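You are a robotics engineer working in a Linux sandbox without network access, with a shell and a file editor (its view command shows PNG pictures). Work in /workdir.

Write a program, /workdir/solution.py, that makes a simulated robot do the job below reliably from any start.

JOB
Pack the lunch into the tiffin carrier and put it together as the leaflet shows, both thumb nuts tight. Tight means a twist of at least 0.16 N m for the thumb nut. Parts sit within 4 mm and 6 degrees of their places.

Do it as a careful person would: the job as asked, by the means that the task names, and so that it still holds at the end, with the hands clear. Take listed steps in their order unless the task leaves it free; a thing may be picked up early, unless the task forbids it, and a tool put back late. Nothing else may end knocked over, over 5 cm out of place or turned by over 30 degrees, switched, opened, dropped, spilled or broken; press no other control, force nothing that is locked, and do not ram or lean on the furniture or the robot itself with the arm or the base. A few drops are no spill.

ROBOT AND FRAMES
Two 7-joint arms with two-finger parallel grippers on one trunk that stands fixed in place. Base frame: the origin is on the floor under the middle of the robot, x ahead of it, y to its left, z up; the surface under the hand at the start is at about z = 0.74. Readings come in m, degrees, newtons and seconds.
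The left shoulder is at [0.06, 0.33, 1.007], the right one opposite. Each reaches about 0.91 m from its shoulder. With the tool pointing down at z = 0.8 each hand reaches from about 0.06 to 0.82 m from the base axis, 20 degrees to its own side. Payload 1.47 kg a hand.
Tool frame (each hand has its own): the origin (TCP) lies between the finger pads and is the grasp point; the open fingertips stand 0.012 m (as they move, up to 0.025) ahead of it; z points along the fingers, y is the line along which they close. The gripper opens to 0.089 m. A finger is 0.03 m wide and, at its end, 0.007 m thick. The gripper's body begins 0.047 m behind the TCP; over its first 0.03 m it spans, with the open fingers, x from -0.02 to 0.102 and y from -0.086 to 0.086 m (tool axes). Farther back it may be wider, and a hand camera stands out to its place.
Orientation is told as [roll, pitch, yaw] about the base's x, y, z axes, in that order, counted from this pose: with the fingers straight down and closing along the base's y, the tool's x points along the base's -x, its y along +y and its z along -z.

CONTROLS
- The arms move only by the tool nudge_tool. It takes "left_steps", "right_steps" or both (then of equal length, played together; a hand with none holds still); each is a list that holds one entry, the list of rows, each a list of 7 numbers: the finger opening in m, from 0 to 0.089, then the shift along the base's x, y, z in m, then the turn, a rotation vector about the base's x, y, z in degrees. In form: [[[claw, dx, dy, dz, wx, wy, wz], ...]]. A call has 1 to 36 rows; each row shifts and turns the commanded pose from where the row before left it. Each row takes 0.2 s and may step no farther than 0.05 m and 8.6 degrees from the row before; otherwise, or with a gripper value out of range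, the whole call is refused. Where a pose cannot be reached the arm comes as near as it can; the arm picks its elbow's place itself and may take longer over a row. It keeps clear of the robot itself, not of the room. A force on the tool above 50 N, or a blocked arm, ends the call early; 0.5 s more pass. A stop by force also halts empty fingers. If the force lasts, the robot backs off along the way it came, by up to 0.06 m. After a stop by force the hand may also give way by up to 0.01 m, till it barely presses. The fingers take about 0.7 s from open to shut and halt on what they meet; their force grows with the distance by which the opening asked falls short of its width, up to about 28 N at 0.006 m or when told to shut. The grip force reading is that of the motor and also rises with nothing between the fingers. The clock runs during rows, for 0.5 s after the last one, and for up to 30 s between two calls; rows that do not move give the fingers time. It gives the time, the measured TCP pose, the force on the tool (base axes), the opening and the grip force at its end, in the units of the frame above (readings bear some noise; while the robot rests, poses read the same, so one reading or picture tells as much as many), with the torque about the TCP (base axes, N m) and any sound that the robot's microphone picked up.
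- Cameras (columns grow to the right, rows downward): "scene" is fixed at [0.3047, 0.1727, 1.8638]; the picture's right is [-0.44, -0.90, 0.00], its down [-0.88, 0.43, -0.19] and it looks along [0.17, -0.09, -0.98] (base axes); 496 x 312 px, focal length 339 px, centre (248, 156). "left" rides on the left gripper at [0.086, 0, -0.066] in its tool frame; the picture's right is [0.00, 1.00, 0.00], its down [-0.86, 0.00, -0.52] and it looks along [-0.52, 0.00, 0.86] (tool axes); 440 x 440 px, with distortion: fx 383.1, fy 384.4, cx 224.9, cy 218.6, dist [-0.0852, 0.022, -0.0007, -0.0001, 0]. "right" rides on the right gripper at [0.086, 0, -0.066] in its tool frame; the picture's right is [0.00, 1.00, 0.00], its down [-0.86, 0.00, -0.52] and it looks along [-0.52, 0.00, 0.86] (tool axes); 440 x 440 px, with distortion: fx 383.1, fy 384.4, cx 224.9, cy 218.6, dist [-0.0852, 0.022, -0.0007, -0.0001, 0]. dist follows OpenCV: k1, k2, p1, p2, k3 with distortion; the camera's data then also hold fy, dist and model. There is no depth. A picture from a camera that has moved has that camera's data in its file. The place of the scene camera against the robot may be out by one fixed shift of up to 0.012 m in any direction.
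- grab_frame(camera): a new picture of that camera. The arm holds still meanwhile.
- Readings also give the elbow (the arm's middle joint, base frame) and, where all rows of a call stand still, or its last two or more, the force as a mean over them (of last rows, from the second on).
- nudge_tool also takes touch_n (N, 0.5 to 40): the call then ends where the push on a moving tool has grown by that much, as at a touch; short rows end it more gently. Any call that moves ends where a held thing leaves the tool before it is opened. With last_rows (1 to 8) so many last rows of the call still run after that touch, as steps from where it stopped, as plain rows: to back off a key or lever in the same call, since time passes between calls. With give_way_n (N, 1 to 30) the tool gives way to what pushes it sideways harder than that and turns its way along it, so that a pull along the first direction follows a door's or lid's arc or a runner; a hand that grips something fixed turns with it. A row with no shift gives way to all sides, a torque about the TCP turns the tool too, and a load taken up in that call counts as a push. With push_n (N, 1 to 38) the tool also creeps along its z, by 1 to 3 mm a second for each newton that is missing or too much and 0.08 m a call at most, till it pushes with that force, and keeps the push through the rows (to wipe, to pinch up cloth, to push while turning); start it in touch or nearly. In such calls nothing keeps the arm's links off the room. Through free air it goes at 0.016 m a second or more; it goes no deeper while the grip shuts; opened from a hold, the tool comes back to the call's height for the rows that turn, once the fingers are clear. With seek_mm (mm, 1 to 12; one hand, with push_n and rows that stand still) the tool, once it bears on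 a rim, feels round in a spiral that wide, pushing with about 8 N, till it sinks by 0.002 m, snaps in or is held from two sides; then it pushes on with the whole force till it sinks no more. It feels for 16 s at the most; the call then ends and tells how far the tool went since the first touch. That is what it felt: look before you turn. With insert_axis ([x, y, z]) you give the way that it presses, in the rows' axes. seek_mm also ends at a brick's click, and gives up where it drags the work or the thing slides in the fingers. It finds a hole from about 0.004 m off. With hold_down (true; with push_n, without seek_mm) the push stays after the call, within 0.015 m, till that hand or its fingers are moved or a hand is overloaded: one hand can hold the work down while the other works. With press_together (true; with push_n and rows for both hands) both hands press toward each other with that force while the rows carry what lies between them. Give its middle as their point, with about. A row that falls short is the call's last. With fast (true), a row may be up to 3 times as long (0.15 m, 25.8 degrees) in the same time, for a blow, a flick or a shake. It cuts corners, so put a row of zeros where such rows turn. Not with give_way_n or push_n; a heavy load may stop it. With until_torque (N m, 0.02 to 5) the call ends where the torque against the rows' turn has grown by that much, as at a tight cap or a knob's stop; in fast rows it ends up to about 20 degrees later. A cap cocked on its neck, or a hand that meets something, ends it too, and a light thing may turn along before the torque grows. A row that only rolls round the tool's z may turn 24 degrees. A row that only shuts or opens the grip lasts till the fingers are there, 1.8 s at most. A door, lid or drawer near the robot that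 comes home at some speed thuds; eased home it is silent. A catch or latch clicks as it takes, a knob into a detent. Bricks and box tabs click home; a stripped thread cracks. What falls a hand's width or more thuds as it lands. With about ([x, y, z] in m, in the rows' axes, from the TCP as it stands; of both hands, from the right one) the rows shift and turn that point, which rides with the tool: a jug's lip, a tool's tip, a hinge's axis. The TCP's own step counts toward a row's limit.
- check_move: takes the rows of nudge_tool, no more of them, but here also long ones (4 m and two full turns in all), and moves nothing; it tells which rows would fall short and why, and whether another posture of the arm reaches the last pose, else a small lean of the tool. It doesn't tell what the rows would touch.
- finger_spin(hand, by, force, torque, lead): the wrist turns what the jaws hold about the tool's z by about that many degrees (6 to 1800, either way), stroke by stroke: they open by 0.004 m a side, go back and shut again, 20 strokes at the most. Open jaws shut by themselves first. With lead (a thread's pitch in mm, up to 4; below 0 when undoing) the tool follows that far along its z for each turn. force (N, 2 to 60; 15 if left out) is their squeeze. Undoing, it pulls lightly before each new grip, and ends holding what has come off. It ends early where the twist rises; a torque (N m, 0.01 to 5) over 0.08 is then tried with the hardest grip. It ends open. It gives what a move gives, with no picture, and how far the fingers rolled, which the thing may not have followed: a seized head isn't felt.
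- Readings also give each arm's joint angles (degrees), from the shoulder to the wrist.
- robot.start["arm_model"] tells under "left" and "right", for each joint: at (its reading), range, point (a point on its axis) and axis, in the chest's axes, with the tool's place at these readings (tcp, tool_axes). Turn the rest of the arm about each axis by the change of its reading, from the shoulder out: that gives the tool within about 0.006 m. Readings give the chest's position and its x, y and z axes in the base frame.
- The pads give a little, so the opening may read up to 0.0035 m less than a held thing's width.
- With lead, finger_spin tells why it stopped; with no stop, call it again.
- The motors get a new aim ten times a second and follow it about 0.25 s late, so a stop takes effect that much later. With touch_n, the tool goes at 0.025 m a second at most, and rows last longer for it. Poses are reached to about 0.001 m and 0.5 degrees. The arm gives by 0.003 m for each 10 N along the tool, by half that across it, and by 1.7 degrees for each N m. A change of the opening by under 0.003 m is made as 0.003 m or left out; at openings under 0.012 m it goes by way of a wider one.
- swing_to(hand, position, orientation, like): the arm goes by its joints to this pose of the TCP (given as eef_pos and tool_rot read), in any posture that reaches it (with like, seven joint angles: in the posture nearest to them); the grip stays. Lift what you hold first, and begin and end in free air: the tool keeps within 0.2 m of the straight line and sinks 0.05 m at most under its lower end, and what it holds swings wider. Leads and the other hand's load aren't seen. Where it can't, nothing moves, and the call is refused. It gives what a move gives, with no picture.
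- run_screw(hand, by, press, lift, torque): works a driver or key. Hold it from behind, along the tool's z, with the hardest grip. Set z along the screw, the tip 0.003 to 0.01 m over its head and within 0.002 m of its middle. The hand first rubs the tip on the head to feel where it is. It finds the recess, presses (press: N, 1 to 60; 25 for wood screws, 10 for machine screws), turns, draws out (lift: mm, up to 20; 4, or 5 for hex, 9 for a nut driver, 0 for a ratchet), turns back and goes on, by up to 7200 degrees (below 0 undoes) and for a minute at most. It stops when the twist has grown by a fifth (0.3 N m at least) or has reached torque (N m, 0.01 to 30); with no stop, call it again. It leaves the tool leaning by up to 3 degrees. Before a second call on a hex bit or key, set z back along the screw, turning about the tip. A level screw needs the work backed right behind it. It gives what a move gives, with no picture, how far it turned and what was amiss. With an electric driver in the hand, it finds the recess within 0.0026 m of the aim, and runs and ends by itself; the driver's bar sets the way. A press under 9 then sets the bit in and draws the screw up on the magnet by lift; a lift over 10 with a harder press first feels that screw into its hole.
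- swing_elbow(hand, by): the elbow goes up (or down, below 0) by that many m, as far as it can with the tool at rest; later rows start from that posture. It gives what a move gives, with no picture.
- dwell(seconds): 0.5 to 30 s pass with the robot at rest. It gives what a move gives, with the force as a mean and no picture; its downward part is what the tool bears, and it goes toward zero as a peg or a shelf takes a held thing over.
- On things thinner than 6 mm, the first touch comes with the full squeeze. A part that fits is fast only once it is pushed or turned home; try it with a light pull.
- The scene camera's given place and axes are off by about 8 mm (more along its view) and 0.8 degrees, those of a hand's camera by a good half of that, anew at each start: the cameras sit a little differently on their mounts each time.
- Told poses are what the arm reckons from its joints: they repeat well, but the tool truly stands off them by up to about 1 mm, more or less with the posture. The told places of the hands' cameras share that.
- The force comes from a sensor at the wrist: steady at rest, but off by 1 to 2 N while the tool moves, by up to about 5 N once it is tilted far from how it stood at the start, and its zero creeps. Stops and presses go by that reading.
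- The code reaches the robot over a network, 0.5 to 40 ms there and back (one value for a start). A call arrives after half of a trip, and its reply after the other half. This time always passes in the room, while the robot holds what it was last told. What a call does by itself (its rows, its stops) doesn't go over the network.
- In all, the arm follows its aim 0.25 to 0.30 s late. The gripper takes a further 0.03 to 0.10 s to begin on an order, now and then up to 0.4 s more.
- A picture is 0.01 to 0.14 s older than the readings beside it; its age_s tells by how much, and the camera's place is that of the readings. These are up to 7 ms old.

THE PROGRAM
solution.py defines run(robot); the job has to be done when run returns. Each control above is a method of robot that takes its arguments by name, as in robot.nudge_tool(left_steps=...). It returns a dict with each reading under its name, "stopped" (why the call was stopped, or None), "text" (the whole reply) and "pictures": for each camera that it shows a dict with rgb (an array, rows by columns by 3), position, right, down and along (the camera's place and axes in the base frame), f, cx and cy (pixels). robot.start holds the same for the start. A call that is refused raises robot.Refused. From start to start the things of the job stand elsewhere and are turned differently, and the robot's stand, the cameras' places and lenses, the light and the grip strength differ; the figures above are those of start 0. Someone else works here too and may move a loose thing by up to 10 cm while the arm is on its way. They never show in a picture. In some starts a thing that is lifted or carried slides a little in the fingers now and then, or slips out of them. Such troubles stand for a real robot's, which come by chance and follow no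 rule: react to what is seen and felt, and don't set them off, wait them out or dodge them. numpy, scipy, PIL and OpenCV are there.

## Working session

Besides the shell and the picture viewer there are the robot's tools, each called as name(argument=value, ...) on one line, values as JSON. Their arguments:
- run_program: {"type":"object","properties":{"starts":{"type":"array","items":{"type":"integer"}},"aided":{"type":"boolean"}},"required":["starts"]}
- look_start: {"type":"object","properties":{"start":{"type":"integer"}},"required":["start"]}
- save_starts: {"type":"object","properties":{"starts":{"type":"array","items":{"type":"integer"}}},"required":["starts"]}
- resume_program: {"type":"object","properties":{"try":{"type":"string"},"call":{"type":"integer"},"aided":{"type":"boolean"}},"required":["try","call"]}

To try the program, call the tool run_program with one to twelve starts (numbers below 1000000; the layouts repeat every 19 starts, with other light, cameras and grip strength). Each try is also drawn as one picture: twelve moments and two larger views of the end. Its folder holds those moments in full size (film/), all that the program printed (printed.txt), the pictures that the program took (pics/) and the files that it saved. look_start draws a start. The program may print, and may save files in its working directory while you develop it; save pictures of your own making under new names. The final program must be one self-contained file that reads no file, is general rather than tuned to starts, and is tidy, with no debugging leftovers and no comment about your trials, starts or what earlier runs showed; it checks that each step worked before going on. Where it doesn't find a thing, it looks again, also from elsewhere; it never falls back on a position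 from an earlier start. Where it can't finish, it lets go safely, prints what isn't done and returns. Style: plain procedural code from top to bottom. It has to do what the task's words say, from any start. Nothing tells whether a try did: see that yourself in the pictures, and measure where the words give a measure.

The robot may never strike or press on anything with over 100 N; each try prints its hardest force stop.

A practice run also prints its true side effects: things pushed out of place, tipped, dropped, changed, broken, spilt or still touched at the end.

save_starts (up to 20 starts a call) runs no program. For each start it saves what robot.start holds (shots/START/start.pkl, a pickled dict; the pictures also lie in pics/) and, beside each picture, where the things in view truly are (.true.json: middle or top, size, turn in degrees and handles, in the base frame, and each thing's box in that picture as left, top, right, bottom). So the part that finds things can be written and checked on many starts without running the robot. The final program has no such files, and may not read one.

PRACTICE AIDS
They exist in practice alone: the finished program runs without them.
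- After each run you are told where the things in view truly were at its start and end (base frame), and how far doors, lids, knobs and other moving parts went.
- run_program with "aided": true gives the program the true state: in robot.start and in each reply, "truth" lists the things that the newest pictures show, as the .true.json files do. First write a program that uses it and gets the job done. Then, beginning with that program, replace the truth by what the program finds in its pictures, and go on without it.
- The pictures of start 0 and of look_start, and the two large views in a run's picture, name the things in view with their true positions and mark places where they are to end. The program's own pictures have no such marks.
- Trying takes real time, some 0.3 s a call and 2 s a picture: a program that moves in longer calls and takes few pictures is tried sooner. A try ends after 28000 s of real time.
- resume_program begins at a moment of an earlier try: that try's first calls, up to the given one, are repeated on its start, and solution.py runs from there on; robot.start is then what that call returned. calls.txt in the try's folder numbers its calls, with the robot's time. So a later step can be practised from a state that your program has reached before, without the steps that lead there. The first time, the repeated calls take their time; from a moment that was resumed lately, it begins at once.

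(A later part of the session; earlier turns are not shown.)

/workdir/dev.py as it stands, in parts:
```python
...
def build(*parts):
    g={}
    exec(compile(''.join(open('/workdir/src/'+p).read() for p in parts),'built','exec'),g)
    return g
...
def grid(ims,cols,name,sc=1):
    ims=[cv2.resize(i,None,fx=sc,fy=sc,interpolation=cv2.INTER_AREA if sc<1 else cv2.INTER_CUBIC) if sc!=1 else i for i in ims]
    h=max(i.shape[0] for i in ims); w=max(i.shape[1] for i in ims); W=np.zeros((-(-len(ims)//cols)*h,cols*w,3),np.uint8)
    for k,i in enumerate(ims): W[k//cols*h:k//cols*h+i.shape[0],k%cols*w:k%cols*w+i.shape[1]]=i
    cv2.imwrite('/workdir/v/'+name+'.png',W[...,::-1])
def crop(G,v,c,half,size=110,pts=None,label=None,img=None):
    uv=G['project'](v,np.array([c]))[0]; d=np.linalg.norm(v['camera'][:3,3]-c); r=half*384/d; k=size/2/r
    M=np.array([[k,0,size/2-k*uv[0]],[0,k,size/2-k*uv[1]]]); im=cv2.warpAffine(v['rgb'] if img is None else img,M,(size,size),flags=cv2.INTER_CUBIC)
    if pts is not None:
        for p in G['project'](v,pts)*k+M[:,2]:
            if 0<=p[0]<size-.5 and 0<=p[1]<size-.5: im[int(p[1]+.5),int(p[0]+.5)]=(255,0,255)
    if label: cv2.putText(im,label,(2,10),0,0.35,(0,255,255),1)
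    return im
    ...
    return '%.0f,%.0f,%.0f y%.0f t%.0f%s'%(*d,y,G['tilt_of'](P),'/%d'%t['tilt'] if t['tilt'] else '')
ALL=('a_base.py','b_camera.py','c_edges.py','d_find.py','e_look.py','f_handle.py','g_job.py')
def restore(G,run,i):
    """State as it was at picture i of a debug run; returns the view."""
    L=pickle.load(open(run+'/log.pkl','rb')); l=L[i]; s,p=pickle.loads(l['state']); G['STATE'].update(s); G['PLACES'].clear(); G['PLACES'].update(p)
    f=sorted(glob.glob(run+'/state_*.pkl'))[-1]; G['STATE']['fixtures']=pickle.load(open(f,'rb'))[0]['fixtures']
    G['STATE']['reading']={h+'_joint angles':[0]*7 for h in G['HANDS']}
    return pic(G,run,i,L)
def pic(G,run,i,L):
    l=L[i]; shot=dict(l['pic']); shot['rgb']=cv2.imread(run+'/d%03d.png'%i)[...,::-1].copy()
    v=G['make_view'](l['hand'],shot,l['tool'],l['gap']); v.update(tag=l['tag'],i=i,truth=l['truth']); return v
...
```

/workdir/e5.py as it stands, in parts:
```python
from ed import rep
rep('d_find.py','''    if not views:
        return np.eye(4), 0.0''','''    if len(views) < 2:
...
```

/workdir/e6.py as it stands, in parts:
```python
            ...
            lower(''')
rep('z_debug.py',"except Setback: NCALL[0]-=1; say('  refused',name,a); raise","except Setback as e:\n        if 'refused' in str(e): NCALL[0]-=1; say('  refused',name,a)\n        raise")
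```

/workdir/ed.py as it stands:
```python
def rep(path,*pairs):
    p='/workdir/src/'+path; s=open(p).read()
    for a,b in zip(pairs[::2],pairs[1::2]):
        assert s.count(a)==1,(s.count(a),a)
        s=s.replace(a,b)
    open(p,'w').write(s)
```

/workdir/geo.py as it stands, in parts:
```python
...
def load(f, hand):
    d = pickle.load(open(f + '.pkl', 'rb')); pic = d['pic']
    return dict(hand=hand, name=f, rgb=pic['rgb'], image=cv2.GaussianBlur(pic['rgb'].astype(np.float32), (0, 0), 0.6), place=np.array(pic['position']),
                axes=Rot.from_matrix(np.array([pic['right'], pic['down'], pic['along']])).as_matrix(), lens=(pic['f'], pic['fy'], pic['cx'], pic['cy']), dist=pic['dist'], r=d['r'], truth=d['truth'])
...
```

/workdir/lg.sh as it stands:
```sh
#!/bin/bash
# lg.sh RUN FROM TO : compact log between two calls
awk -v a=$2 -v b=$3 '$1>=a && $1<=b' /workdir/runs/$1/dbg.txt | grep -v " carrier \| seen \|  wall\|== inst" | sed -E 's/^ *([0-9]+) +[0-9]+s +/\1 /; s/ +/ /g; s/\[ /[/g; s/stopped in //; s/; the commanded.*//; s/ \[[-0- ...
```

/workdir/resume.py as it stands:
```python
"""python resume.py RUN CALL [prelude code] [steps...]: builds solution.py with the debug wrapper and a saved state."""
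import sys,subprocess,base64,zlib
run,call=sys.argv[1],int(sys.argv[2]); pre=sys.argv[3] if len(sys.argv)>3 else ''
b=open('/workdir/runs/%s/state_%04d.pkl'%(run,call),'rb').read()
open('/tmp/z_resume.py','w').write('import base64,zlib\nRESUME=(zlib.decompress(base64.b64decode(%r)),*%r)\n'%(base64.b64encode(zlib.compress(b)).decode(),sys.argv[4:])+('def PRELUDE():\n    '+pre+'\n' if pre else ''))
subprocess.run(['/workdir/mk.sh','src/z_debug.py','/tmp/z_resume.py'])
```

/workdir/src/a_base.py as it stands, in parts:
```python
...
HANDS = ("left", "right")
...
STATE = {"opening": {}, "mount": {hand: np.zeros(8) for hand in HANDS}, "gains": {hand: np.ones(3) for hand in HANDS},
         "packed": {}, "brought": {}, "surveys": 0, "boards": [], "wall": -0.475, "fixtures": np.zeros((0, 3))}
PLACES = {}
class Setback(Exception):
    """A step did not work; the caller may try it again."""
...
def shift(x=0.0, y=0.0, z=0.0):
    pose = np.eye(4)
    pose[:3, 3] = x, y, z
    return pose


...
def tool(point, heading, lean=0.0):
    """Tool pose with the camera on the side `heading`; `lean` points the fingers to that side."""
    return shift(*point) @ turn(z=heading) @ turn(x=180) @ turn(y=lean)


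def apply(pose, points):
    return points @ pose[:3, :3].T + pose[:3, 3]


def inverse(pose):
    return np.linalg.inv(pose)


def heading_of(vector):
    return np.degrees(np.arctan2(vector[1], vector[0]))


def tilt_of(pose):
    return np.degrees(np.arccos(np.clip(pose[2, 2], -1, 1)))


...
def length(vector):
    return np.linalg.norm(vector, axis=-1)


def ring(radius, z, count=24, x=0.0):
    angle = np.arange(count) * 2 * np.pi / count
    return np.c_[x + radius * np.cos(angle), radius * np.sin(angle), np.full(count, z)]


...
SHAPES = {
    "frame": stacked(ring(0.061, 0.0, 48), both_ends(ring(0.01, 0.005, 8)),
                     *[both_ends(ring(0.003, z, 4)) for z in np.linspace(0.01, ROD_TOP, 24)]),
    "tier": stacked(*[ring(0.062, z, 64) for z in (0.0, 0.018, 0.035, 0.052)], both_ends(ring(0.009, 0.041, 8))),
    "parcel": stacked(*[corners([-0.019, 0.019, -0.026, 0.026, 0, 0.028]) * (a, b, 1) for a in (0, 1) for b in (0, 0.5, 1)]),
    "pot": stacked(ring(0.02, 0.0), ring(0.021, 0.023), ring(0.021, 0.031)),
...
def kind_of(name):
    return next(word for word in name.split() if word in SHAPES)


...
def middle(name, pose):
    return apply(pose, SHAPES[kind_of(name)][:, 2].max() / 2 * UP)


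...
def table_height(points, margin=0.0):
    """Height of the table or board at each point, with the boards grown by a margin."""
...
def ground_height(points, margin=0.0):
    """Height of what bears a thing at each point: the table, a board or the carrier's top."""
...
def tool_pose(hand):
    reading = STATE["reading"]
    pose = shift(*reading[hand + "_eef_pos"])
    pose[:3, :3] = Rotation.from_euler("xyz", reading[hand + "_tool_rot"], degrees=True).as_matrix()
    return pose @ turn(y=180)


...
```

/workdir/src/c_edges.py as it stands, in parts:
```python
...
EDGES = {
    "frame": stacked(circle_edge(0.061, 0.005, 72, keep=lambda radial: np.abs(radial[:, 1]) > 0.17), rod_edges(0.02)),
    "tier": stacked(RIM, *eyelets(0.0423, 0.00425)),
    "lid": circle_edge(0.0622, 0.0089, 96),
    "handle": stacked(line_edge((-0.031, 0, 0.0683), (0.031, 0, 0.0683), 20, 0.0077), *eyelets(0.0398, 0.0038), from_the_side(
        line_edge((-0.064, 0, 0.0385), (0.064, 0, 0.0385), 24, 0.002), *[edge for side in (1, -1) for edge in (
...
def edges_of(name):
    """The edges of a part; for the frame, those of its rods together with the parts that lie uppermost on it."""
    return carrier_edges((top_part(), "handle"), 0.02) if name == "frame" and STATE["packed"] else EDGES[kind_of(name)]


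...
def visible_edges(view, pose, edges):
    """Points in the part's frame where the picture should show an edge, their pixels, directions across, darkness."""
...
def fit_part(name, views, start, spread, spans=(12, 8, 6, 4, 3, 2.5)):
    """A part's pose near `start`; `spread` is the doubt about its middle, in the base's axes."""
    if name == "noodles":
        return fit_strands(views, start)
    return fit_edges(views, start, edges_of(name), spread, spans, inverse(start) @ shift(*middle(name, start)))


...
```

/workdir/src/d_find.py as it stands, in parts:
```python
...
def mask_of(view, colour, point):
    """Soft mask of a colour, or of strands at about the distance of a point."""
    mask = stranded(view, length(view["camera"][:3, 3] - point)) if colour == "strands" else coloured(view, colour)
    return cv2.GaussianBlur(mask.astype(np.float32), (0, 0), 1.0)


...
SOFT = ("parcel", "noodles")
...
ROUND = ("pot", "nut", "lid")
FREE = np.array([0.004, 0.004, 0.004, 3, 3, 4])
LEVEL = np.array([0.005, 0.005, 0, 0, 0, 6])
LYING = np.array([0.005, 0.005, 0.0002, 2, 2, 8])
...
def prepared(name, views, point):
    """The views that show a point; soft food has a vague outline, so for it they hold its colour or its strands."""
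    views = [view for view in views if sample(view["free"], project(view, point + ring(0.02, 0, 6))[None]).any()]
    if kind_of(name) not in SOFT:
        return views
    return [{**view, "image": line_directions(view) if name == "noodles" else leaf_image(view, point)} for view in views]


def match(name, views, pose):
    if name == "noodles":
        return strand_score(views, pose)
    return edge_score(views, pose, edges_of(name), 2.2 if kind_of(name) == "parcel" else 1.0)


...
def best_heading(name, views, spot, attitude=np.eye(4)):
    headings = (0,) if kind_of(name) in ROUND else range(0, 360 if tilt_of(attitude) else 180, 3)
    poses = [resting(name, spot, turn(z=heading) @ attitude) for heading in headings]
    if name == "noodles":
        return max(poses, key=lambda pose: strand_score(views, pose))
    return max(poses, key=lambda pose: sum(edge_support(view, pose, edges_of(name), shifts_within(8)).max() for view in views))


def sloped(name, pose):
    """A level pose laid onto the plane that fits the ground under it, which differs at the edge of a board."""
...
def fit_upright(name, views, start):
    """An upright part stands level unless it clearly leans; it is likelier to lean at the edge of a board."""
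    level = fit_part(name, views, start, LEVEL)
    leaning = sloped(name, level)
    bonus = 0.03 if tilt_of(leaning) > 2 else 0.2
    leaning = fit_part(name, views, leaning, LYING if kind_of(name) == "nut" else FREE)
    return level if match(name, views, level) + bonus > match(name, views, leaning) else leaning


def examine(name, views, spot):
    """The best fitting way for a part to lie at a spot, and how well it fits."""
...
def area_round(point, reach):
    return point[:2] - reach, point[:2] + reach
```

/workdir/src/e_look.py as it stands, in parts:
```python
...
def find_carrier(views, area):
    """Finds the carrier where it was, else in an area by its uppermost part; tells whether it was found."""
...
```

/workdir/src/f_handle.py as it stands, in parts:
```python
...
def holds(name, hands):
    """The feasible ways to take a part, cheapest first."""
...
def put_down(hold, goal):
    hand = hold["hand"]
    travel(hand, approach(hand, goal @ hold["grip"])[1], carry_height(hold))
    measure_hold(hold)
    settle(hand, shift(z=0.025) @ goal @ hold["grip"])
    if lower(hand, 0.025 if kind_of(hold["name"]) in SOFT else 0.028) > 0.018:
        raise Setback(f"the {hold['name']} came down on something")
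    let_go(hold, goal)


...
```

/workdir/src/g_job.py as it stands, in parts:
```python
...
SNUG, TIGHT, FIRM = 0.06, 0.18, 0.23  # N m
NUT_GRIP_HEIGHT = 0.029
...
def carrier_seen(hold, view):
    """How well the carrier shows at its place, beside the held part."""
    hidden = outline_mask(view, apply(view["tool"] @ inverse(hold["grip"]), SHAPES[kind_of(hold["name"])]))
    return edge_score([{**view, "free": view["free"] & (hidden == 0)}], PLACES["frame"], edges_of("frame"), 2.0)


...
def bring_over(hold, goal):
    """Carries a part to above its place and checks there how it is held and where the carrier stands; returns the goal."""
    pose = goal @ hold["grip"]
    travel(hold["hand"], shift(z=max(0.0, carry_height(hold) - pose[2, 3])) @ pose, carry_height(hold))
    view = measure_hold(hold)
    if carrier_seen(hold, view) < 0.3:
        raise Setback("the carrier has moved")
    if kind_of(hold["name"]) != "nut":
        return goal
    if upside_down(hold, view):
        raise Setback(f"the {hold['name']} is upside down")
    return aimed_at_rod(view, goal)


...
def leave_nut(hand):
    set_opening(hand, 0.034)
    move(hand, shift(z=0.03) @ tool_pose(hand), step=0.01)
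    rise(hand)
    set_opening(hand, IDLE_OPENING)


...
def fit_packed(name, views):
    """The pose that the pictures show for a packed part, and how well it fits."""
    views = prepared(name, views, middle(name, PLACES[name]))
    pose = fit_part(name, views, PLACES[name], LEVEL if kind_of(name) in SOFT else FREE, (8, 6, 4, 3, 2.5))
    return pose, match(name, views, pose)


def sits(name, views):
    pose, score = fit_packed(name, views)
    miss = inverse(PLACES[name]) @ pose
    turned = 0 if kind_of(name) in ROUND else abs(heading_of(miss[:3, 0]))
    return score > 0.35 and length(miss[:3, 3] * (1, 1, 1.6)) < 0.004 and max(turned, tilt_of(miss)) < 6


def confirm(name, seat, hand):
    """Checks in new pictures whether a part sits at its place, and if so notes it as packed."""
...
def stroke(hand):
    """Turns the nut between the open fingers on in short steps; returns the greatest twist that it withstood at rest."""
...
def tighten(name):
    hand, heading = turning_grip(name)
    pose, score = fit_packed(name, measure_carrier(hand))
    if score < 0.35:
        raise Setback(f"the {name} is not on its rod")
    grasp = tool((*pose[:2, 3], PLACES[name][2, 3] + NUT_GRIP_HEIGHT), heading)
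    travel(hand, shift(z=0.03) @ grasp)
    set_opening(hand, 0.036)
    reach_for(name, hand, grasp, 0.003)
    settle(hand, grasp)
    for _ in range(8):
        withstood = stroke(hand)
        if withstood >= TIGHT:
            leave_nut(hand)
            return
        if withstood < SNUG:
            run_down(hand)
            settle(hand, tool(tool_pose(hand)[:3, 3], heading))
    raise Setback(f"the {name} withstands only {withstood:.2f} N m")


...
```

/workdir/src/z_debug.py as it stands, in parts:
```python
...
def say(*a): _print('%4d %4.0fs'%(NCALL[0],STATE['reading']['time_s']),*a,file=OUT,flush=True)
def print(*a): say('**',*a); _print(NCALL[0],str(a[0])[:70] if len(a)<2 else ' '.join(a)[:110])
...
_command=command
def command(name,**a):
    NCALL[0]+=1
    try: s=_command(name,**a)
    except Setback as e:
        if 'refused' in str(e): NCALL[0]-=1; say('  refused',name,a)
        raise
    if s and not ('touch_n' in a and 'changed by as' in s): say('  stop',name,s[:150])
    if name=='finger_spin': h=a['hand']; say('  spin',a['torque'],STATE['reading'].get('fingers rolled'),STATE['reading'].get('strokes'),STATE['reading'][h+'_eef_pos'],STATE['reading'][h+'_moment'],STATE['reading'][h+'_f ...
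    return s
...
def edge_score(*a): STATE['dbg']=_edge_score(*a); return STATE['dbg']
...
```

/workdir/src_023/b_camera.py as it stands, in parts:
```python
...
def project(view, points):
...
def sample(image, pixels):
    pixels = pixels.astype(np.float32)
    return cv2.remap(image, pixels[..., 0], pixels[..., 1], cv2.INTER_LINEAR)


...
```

View /workdir/v/a.png

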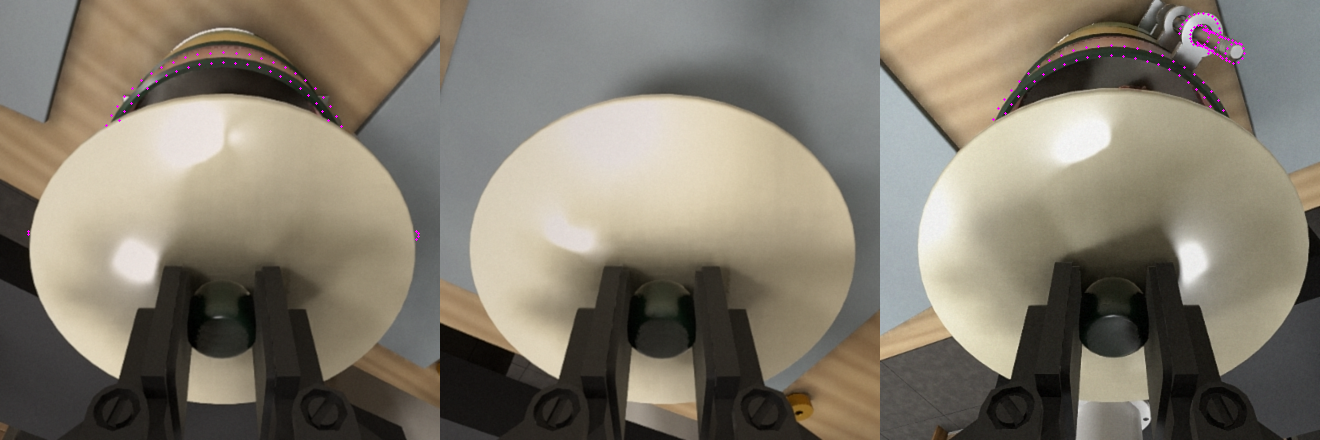

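```bash
cd /workdir && python - <<'EOF'
from ed import rep
rep('g_job.py','''    return edge_score([{**view, "free": view["free"] & (hidden == 0)}], PLACES["frame"], edges_of("frame"), 2.0)
''','''    views = [{**view, "free": view["free"] & (hidden == 0)}]
    return max(edge_score(views, pose, edges_of("frame"), 2.0)
               for pose in (PLACES["frame"], fit_part("frame", views, PLACES["frame"], LEVEL / 5, (7, 4))))
''',
'''    pose = fit_part(name, views, PLACES[name], LEVEL if kind_of(name) in SOFT else FREE, (8, 6, 4, 3, 2.5))
    return pose, match(name, views, pose)
''','''    starts = [shift(z=higher) @ PLACES[name] for higher in ((0, 0.007) if kind_of(name) == "nut" else (0,))]
    poses = [fit_part(name, views, start, LEVEL if kind_of(name) in SOFT else FREE, (8, 6, 4, 3, 2.5)) for start in starts]
    return max(((pose, match(name, views, pose)) for pose in poses), key=lambda fit: fit[1])


def knob_shows(views, pose):
    knob = apply(pose, ring(0.005, 0.029, 12))
    return np.mean([sample(mask_of(view, "dark", knob[0]), project(view, knob)[None]) for view in views]) > 0.4
''',
'''    turned = 0 if kind_of(name) in ROUND else abs(heading_of(miss[:3, 0]))
    return score > 0.35 and length(miss[:3, 3] * (1, 1, 1.6)) < 0.004 and max(turned, tilt_of(miss)) < 6
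''','''    turned = 0 if kind_of(name) in ROUND else abs(heading_of(miss[:3, 0]))
    weights = (1, 1, 0.3 if kind_of(name) == "nut" and miss[2, 3] > 0 else 1.6)  # a high nut is run down when it is tightened
    placed = length(miss[:3, 3] * weights) < 0.004 and max(turned, tilt_of(miss)) < 6
    return score > 0.35 and placed and (name != "lid" or knob_shows(views, pose))
''',
'''    grasp = tool((*pose[:2, 3], PLACES[name][2, 3] + NUT_GRIP_HEIGHT), heading)
''','''    lowest = PLACES[name][2, 3] + NUT_GRIP_HEIGHT
    grasp = tool((*pose[:2, 3], max(lowest, pose[2, 3] + NUT_GRIP_HEIGHT - 0.001)), heading)
''',
'''        if withstood >= TIGHT:
            leave_nut(hand)
            return
''','''        if withstood >= TIGHT and tool_pose(hand)[2, 3] < lowest + 0.003:
            leave_nut(hand)
            return
''','''raise Setback(f"the {name} withstands only {withstood:.2f} N m")''','''raise Setback(f"the {name} does not come tight on its seat")''')
rep('f_handle.py','''        raise Setback(f"the {hold['name']} came down on something")
''','''        raise Setback(f"the {hold['name']} came down on something")
    STATE["brought"].pop(hold["name"], None)
''')
rep('z_debug.py','''    NCALL[0]+=1
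    try: s=_command(name,**a)
''','''    NCALL[0]+=1; before=STATE['reading']
    try: s=_command(name,**a)
''','''    if name=='finger_spin':''','''    if s and 'blocked' in s:
        for r in (before,STATE['reading']): say('   ',*[r[h+k] for h in HANDS if h in s for k in('_joint angles','_elbow','_eef_pos','_tool_rot')])
        say('   ',str(a)[:300])
    if name=='finger_spin':''')
EOF
cat > t25.py <<'EOF'
"""confirm regression: re-evaluates every logged confirm"""
from dev import *
import re
G=build(*ALL); globals().update({k:v for k,v in G.items() if not k.startswith('__') and k not in('grid',)})
for run in sorted(glob.glob('runs/02[389]_*')):
    L=pickle.load(open(run+'/log.pkl','rb')); txt=open(run+'/dbg.txt').read(); o=[]
    for m in re.finditer(r'carrier \w+ (\d+) [^\n]*\n *\d+ +\d+s confirm (lid|nut \d) ([^\n]*) seat',txt):
        i=int(m[1])-1; n=m[2]; restore(G,run,i); V=[pic(G,run,j,L) for j in (i-2,i-1,i)]
        find_carrier(V,area_round(PLACES['frame'][:3,3],.15)); p,s=fit_packed(n,V); d=(inverse(PLACES[n])@p)[:3,3]*1e3
        k=apply(p,ring(0.005,0.029,12)); dark=np.mean([sample(mask_of(v,'dark',k[0]),project(v,k)[None]) for v in V])
        o.append('%s %s m%.2f z%.1f%s'%(n,sits(n,V),s,d[2],' k%.2f'%dark if n=='lid' else ''))
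    print(run[5:],' | '.join(o))
    o=[]
    for m in re.finditer(r'held (\d+) moved[^\n]*\n[^\n]*seen (\S+)',txt):
        v=restore(G,run,int(m[1]))
        if float(m[2])<.6: o.append('%s %s->%.2f'%(v['tag'][5:],m[2],carrier_seen(STATE['hold'],v)))
        for dx,dy in((.012,0),(0,.02),(-.03,.03)):
            F=PLACES['frame']; PLACES['frame']=shift(dx,dy)@F; s=carrier_seen(STATE['hold'],v); PLACES['frame']=F
            if s>.3: o.append('FALSE %s %s %.2f'%(v['tag'][5:],(dx,dy),s))
    print('   ',o)
EOF
python t25.py
```

```text
023_start11 
    ['FALSE green tier (0.012, 0) 0.42', 'FALSE parcel 1 (0.012, 0) 0.35', 'FALSE parcel 2 (0, 0.02) 0.32', 'FALSE yellow tier (0.012, 0) 0.30', 'FALSE pink tier (0.012, 0) 0.30', 'FALSE pink tier (0, 0.02) 0.34']
023_start12 lid False m0.93 z0.3 k0.33 | nut 1 True m0.93 z0.4 | nut 2 True m0.88 z0.6
    ['FALSE green tier (0.012, 0) 0.56', 'FALSE green tier (-0.03, 0.03) 0.33', 'FALSE parcel 2 (0, 0.02) 0.32', 'FALSE yellow tier (0, 0.02) 0.44', 'FALSE yellow tier (-0.03, 0.03) 0.34', 'pink tier 0.57->0.68', 'FALSE pink tier (0, 0.02) 0.44', 'FALSE pink tier (-0.03, 0.03) 0.40', 'FALSE lid (0.012, 0) 0.33', 'FALSE nut 1 (0.012, 0) 0.37', 'FALSE nut 2 (0.012, 0) 0.37', 'FALSE nut 2 (0, 0.02) 0.32']
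023_start15 
    ['FALSE green tier (0.012, 0) 0.34', 'FALSE green tier (0, 0.02) 0.39', 'FALSE parcel 2 (0.012, 0) 0.38', 'FALSE yellow tier (0.012, 0) 0.42', 'FALSE yellow tier (0, 0.02) 0.34', 'FALSE red pot (0.012, 0) 0.32']
023_start2 
    ['FALSE green tier (0, 0.02) 0.47']
023_start4 
    ['FALSE green tier (0.012, 0) 0.52', 'FALSE parcel 2 (0.012, 0) 0.31', 'FALSE yellow tier (0.012, 0) 0.48', 'FALSE yellow tier (-0.03, 0.03) 0.67']
023_start6 
    ['FALSE green tier (-0.03, 0.03) 0.31']
028_start11 lid True m0.92 z-0.3 k0.71 | nut 1 True m0.94 z-0.1 | nut 2 True m0.91 z-0.3
    ['FALSE lid (0.012, 0) 0.37', 'nut 1 0.35->0.81', 'FALSE nut 1 (0.012, 0) 0.43', 'FALSE nut 1 (0, 0.02) 0.33', 'FALSE nut 2 (0.012, 0) 0.43']
029_start10 lid False m0.98 z-0.4 k0.37 | nut 1 True m0.79 z0.2 | nut 2 True m0.94 z0.2
    ['green tier 0.48->0.78', 'FALSE green tier (0, 0.02) 0.45', 'FALSE yellow tier (0.012, 0) 0.31', 'FALSE yellow tier (0, 0.02) 0.40', 'FALSE yellow tier (-0.03, 0.03) 0.58', 'FALSE red pot (0, 0.02) 0.31', 'FALSE pink tier (0.012, 0) 0.43', 'lid 0.49->0.60', 'FALSE handle (0.012, 0) 0.40', 'FALSE nut 1 (0.012, 0) 0.32', 'nut 2 0.58->0.91', 'FALSE nut 2 (0.012, 0) 0.31']
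029_start2 lid True m0.84 z-0.5 k0.44 | nut 1 True m0.88 z-0.5 | nut 2 True m0.89 z-0.6
    ['FALSE green tier (0, 0.02) 0.39', 'FALSE parcel 2 (0, 0.02) 0.35', 'FALSE yellow tier (0.012, 0) 0.48', 'FALSE yellow tier (0, 0.02) 0.38', 'FALSE pink tier (0, 0.02) 0.48', 'lid 0.50->0.69', 'FALSE lid (0.012, 0) 0.34', 'FALSE nut 1 (0.012, 0) 0.36', 'nut 2 0.57->0.83', 'FALSE nut 2 (0.012, 0) 0.37']
029_start4 lid True m0.93 z-0.3 k0.67 | nut 1 True m0.95 z0.5 | nut 2 True m0.89 z-0.2
    ['FALSE green tier (0.012, 0) 0.58', 'FALSE parcel 2 (0, 0.02) 0.31', 'FALSE yellow tier (0.012, 0) 0.53', 'FALSE yellow tier (-0.03, 0.03) 0.37', 'FALSE pink tier (0.012, 0) 0.49', 'FALSE nut 1 (0.012, 0) 0.32', 'FALSE nut 2 (0.012, 0) 0.33', 'FALSE nut 2 (0, 0.02) 0.30']
029_start5 lid True m0.85 z0.1 k0.64 | nut 1 True m0.94 z0.3 | nut 2 True m0.94 z0.2
    ['FALSE green tier (0.012, 0) 0.32', 'FALSE green tier (0, 0.02) 0.46', 'FALSE parcel 2 (0.012, 0) 0.30', 'FALSE parcel 2 (0, 0.02) 0.35', 'FALSE yellow tier (0.012, 0) 0.49', 'FALSE yellow tier (0, 0.02) 0.45', 'FALSE yellow tier (-0.03, 0.03) 0.75', 'FALSE blue pot (0.012, 0) 0.32', 'FALSE pink tier (0, 0.02) 0.46', 'lid 0.51->0.81', 'FALSE lid (0.012, 0) 0.39', 'FALSE nut 1 (0.012, 0) 0.30', 'FALSE nut 2 (0.012, 0) 0.32']
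029_start8 lid False m0.94 z-3.5 k0.01 | lid True m0.77 z0.1 k0.89 | nut 1 False m0.26 z-0.3 | nut 1 True m0.87 z-0.0 | nut 2 False m0.23 z-0.5 | nut 2 False m0.78 z-3.6 | nut 2 False m0.78 z-3.4 | nut 2 False m0.78 z-3.4 | nut 2 False m0.79 z-3.4 | nut 2 False m0.78 z-3.3
    ['FALSE green tier (0.012, 0) 0.31', 'FALSE green tier (0, 0.02) 0.52', 'FALSE parcel 2 (0.012, 0) 0.33', 'FALSE yellow tier (0.012, 0) 0.53', 'FALSE yellow tier (-0.03, 0.03) 0.48', 'FALSE red pot (0.012, 0) 0.30', 'FALSE pink tier (0.012, 0) 0.34', 'FALSE pink tier (0, 0.02) 0.49', 'FALSE pink tier (-0.03, 0.03) 0.35', 'FALSE noodles (0, 0.02) 0.30', 'lid 0.18->0.71', 'FALSE nut 1 (0.012, 0) 0.33', 'FALSE nut 1 (-0.03, 0.03) 0.31', 'FALSE nut 1 (0.012, 0) 0.33', 'FALSE nut 1 (-0.03, 0.03) 0.32', 'FALSE nut 2 (0.012, 0) 0.31', 'FALSE nut 2 (0.012, 0) 0.32']
029_start9 lid False m0.92 z-0.1 k0.40 | nut 1 True m0.94 z0.0 | nut 2 True m0.89 z-0.1
    ['FALSE green tier (0.012, 0) 0.36', 'FALSE parcel 2 (0.012, 0) 0.30', 'FALSE yellow tier (0.012, 0) 0.42', 'FALSE yellow tier (0, 0.02) 0.38', 'FALSE yellow tier (-0.03, 0.03) 0.53', 'FALSE pink tier (0, 0.02) 0.42', 'lid 0.51->0.80', 'FALSE lid (0.012, 0) 0.32', 'FALSE nut 1 (0.012, 0) 0.41', 'FALSE nut 2 (0.012, 0) 0.36']
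```

```bash
cd /workdir && python - <<'EOF'
from ed import rep
rep('g_job.py','for view in views]) > 0.4','for view in views]) > 0.12','carrier_seen(hold, view) < 0.3','carrier_seen(hold, view) < 0.45')
EOF
cat > t26.py <<'EOF'
from dev import *
G=build(*ALL); globals().update({k:v for k,v in G.items() if not k.startswith('__') and k not in('grid',)})
run='runs/029_start8'; L=pickle.load(open(run+'/log.pkl','rb')); ims=[]
for i in [i for i,l in enumerate(L) if l['tag']=='look parcel 1' and L[i+1]['tag']!=l['tag']]:
    restore(G,run,i); n='parcel 1'; V=[pic(G,run,j,L) for j in (i-1,i)]; c=middle(n,PLACES[n]); W=prepared(n,V,c)
    t=min([t for t in V[1]['truth'] if 'parcel' in t['name']],key=lambda t:length(c-t['centre'])); c=np.array(t['centre'])
    lev=fit_part(n,W,best_heading(n,W,np.r_[c[:2],ground_height(c[None])[0]]),LEVEL); sl=sloped(n,lev); fr=fit_part(n,W,sl,FREE); f2=fit_part(n,W,sl,FREE*(1,1,1,3,3,1))
    print(i,t['tilt'],[(round(tilt_of(p)),round(match(n,W,p),2),((middle(n,p)-c)*1e3).round().tolist()) for p in (lev,sl,fr,f2)])
    for p in (lev,sl,fr,f2):
        PLACES[n]=p; print('   ',[(h['hand'],h['use'],round(h['cost'],2)) for h in holds(n,HANDS)[:3]])
    ims+=[crop(G,v,c,0.05,200,apply(fr,visible_edges(v,fr,EDGES['parcel'])[0])) for v in V]
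grid(ims,6,'a')
EOF
python t26.py
```

```text
51 19 [(0, np.float64(0.99), [-1.0, -1.0, -5.0]), (2, np.float64(0.95), [-1.0, -0.0, -5.0]), (3, np.float64(0.99), [-1.0, -0.0, 0.0]), (4, np.float64(0.99), [-1.0, 0.0, 1.0])]
    []
    [('right', 'move', np.float64(0.78)), ('right', 'move', np.float64(0.93))]
    [('right', 'move', np.float64(0.57)), ('right', 'move', np.float64(0.72)), ('right', 'move', np.float64(0.92))]
    [('right', 'move', np.float64(0.62)), ('right', 'move', np.float64(1.18))]
56 19 [(0, np.float64(0.86), [2.0, 0.0, -5.0]), (9, np.float64(0.76), [-1.0, 0.0, -4.0]), (12, np.float64(1.0), [1.0, 1.0, -1.0]), (13, np.float64(1.0), [1.0, 1.0, -1.0])]
    []
    [('right', 'move', np.float64(0.74)), ('right', 'move', np.float64(0.89))]
    [('right', 'move', np.float64(1.14))]
    [('right', 'move', np.float64(1.15))]
74 19 [(0, np.float64(0.96), [-1.0, -1.0, -5.0]), (2, np.float64(0.95), [-1.0, -0.0, -5.0]), (3, np.float64(0.99), [-1.0, -0.0, 0.0]), (1, np.float64(0.99), [-1.0, -0.0, 0.0])]
    []
    [('right', 'move', np.float64(0.62)), ('right', 'move', np.float64(0.77))]
    [('right', 'move', np.float64(0.57)), ('right', 'move', np.float64(0.72)), ('right', 'move', np.float64(0.94))]
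    [('right', 'move', np.float64(0.56)), ('right', 'move', np.float64(0.91)), ('right', 'move', np.float64(0.99))]
82 0 [(0, np.float64(0.88), [-0.0, 0.0, 0.0]), (0, np.float64(0.88), [-0.0, 0.0, 0.0]), (1, np.float64(0.88), [-0.0, 0.0, 1.0]), (1, np.float64(0.88), [-0.0, 0.0, 1.0])]
    [('right', 'fit', np.float64(0.0)), ('right', 'move', np.float64(0.47)), ('right', 'move', np.float64(0.47))]
    [('right', 'fit', np.float64(0.0)), ('right', 'move', np.float64(0.47)), ('right', 'move', np.float64(0.47))]
    [('right', 'fit', np.float64(0.0)), ('right', 'move', np.float64(0.47)), ('right', 'move', np.float64(0.47))]
    [('right', 'fit', np.float64(0.0)), ('right', 'move', np.float64(0.47)), ('right', 'move', np.float64(0.47))]
```

View /workdir/v/a.png

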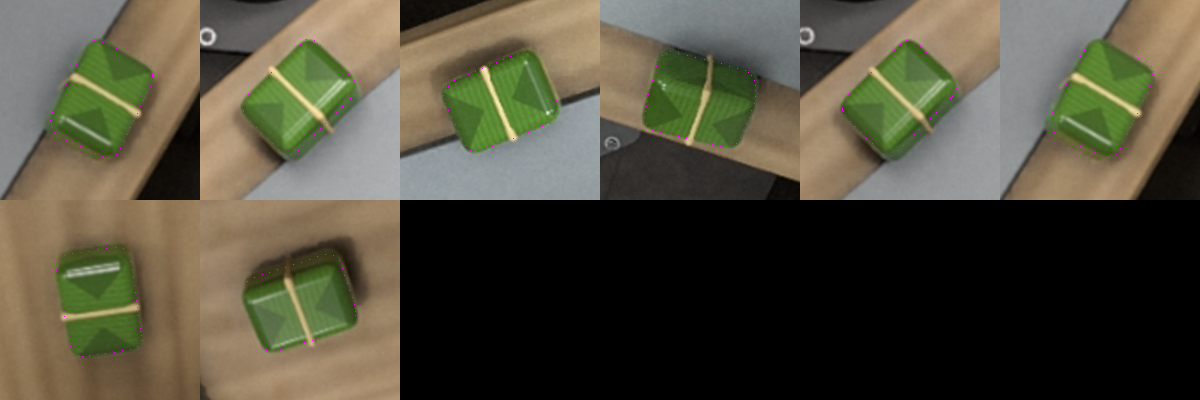

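```bash
cd /workdir && python - <<'EOF'
from ed import rep
rep('d_find.py','''    leaning = fit_part(name, views, leaning, LYING if kind_of(name) == "nut" else FREE)
    return level if match(name, views, level) + bonus > match(name, views, leaning) else leaning
''','''    leaning = fit_part(name, views, leaning, LYING if kind_of(name) == "nut" else FREE)
    points = apply(level, SHAPES[kind_of(name)])
    buried = (table_height(points, -0.002) - points[:, 2]).max() > 0.007
    return level if not buried and match(name, views, level) + bonus > match(name, views, leaning) else leaning
''')
EOF
python t_reg.py; python resume.py 029_start8 $(ls runs/029_start8 | grep state_ | sed 's/state_0*//; s/.pkl//' | awk '$1<=930' | tail -1); ls runs/029_start8 | grep state_ | tr '\n' ' '
```

```text
016_start3 43 parcel 1 True [-0.7  0.6 -1.9] y1 t1/11 m0.90
016_start3 154 handle False [42.6 -5.  -7. ] y-3 t88/0 m0.06
016_start3 195 handle False [ 8.9  5.9 17. ] y-1 t0/0 m0.10
017_start3 43 parcel 1 True [-0.7  0.4 -2.4] y1 t1/11 m0.91
023_start12 471 nut 2 True [-3.7 -0.3 -0. ] y0 t89/90 m0.75
029_start8 51 parcel 1 True [-1.1 -0.1  0.3] y-0 t3/19 m0.99
029_start8 346 nut 2 True [-1.4 -0.3  0. ] y0 t0/180 m0.83
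029_start9 61 parcel 2 True [ 1.4 -0.  -0.7] y5 t19/0 m0.93
frame 21 xy [0.6 1.3] yaw [0.1 0.3] m [0.53 0.56 0.65]
tier 60 xy [0.4 0.9] yaw [0.3 0.5] m [0.76 0.82 0.91]
parcel 75 xy [0.7 1.2] yaw [0.4 1.9] m [0.79 0.86 0.92]
pot 55 xy [0.5 1. ] yaw [0. 0.] m [0.68 0.71 0.94]
noodles 33 xy [0.8 1.7] yaw [1.5 2.9] m [0.79 0.81 0.89]
lid 17 xy [0.5 0.8] yaw [0. 0.] m [1. 1. 1.]
handle 19 xy [ 0.6 13.9] yaw [0.1 0.8] m [0.06 0.09 0.95]
nut 51 xy [0.5 1.3] yaw [0. 0.] m [0.75 0.81 0.92]
1850 solution.py
state_0002.pkl state_0121.pkl state_0237.pkl state_0426.pkl state_0493.pkl state_0556.pkl state_0791.pkl state_0858.pkl state_0926.pkl state_1123.pkl state_1295.pkl state_1363.pkl state_1768.pkl state_2491.pkl 
```

```bash
cd /workdir && grep "look.*parcel 2" runs/029_start9/dbg.txt | cut -c1-140; sed -i "s/029_start8/029_start9/; s/look parcel 1/look parcel 2/; s/n='parcel 1'/n='parcel 2'/" t26.py && python t26.py | grep -v "^   " && cat > t27.py <<'EOF'
from dev import *
G=build(*ALL); globals().update({k:v for k,v in G.items() if not k.startswith('__') and k not in('grid',)})
run='runs/016_start3'; L=pickle.load(open(run+'/log.pkl','rb')); ims=[]
for i in (153,154,194,195):
    v=restore(G,run,i); ims.append(v['rgb'])
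    print([(t['centre'],t['tilt']) for t in v['truth'] if 'handle' in t['name']], middle('handle',PLACES['handle']).round(3))
grid(ims,4,'b',0.6)
EOF
python t27.py
```

```text
 316  410s look right parcel 2 at [ 0.444 -0.172  0.763] err [ 1.4 -0.  -0.7] y5.2 t19/0
 369  476s look right parcel 2 at [ 0.541 -0.525  0.754] err [0.1 0.8 0. ] y-0.7 t0/0
61 0 [(0, np.float64(0.89), [1.0, 0.0, 0.0]), (20, np.float64(0.45), [-4.0, 1.0, -4.0]), (20, np.float64(0.93), [1.0, 0.0, -1.0]), (3, np.float64(0.86), [1.0, 0.0, 1.0])]
69 0 [(0, np.float64(0.93), [0.0, 1.0, 0.0]), (0, np.float64(0.93), [0.0, 1.0, -0.0]), (2, np.float64(0.93), [0.0, 1.0, -0.0]), (3, np.float64(0.94), [0.0, 1.0, 0.0])]
[([0.416, 0.118, 0.921], 0)] [0.459 0.113 0.914]
[([0.416, 0.118, 0.921], 0)] [0.459 0.113 0.914]
[([0.416, 0.118, 0.921], 0)] [0.425 0.124 0.938]
[([0.416, 0.118, 0.921], 0)] [0.425 0.124 0.938]
```

View /workdir/v/a.png

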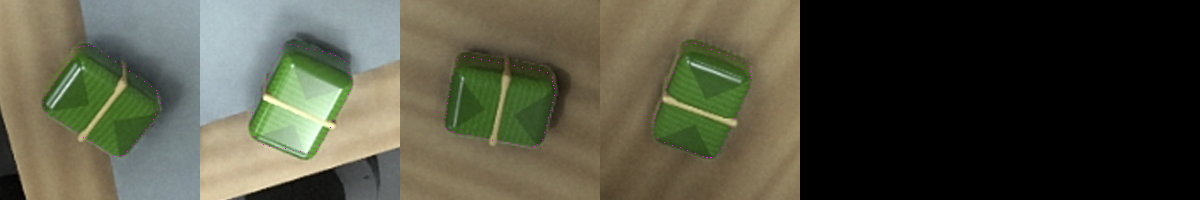

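View /workdir/v/b.png

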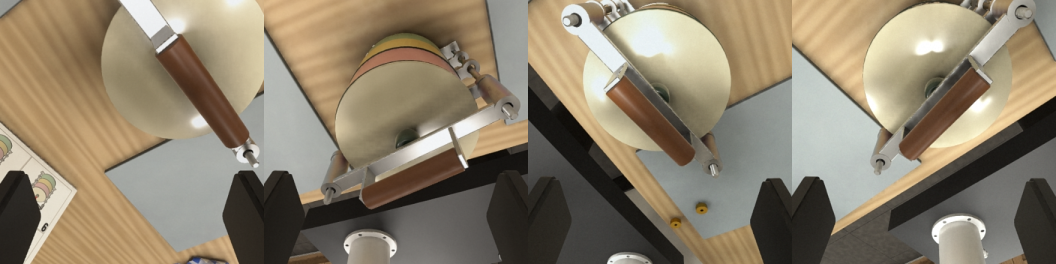

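```bash
cd /workdir && ./lg.sh 029_start9 310 400
```

```text
316 look right parcel 2 at [0.444 -0.172 0.763] err [1.4 -0. -0.7] y5.2 t19/0
324 near parcel 2 True 63 m0.71 d1.0
338 take right parcel 2 move True c0.48 at [0.444 -0.172 0.764] err [1.3 0.2 -0.5] y5.6 t19/0 gap 0.0525 10.0
342 held 64 moved [0. 0. 0.] [0. -0. 0.] m0.00 [0.8 -0.5 -0.2] y-0.2 t0/19
347 lower 25.0 left 8.1 z 0.7789
354 put parcel 2 [0.544 -0.526 0.74 ]
369 look right parcel 2 at [0.541 -0.525 0.754] err [0.1 0.8 0. ] y-0.7 t0/0
377 near parcel 2 True 71 m0.96 d1.8
389 take right parcel 2 fit True c0.03 at [0.541 -0.526 0.754] err [0.2 0.5 0. ] y-0.6 t0/0 gap 0.0504 5.4
392 held 72 moved [0. -0. 0.] [-0. 0. -0.] m0.05 [0.3 -0.1 -0.1] y0.0 t7/7
```

resume_program(try="029_start8", call=926, aided=true)

```text
start 8: the program ran to its end; ended at 2639 s after 938 calls; force stops 0; side effects: none; picture: runs/031_start8/film.png
truly, at the start (base frame, m): tiffin frame middle [0.545, 0.155, 0.838], turned 16.0 degrees; green tier middle [0.422, 0.504, 0.776], turned -171.0 degrees; yellow tier middle [0.49, 0.331, 0.776], turned 10.0 degrees; pink tier middle [0.615, 0.534, 0.776], turned -168.0 degrees; sticky rice parcel middle [0.313, 0.129, 0.754], turned 21.0 degrees; dressing pot middle [0.404, -0.048, 0.765], turned -19.0 degrees; sticky rice parcel middle [0.322, -0.182, 0.759], turned 5.0 degrees; peanut pot middle [0.313, -0.032, 0.755], turned -179.0 degrees; noodle salad helping middle [0.501, 0.005, 0.765], turned 175.0 degrees; tiffin lid middle [0.51, -0.18, 0.764], turned 90.0 degrees; carrying handle middle [0.615, -0.08, 0.788], turned 90.0 degrees; thumb nut middle [0.349, 0.197, 0.747], turned -176.0 degrees; thumb nut middle [0.357, -0.286, 0.747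], turned 29.0 degrees; lunch board middle [0.49, -0.11, 0.745], turned -90.0 degrees; tier board middle [0.513, 0.439, 0.745], turned -81.0 degrees; tiffin leaflet middle [0.827, 0.162, 0.873], turned -88.0 degrees
truly, at the end (base frame, m): tiffin frame middle [0.465, 0.144, 0.838], turned 124.0 degrees; green tier middle [0.464, 0.143, 0.771], turned 124.0 degrees; yellow tier middle [0.465, 0.144, 0.819], turned -56.0 degrees; pink tier middle [0.464, 0.143, 0.867], turned 124.0 degrees; tiffin lid middle [0.464, 0.145, 0.901], turned 109.0 degrees; carrying handle middle [0.465, 0.144, 0.921], turned 124.0 degrees; thumb nut middle [0.422, 0.208, 0.93], turned 81.0 degrees; tier board middle [0.513, 0.439, 0.745], turned -81.0 degrees
58 Setback: the right arm did not arrive: stopped (right hand): the arm w
179 Setback: the noodles slipped out of the fingers.
933 The carrier is packed and both nuts are tight.
```

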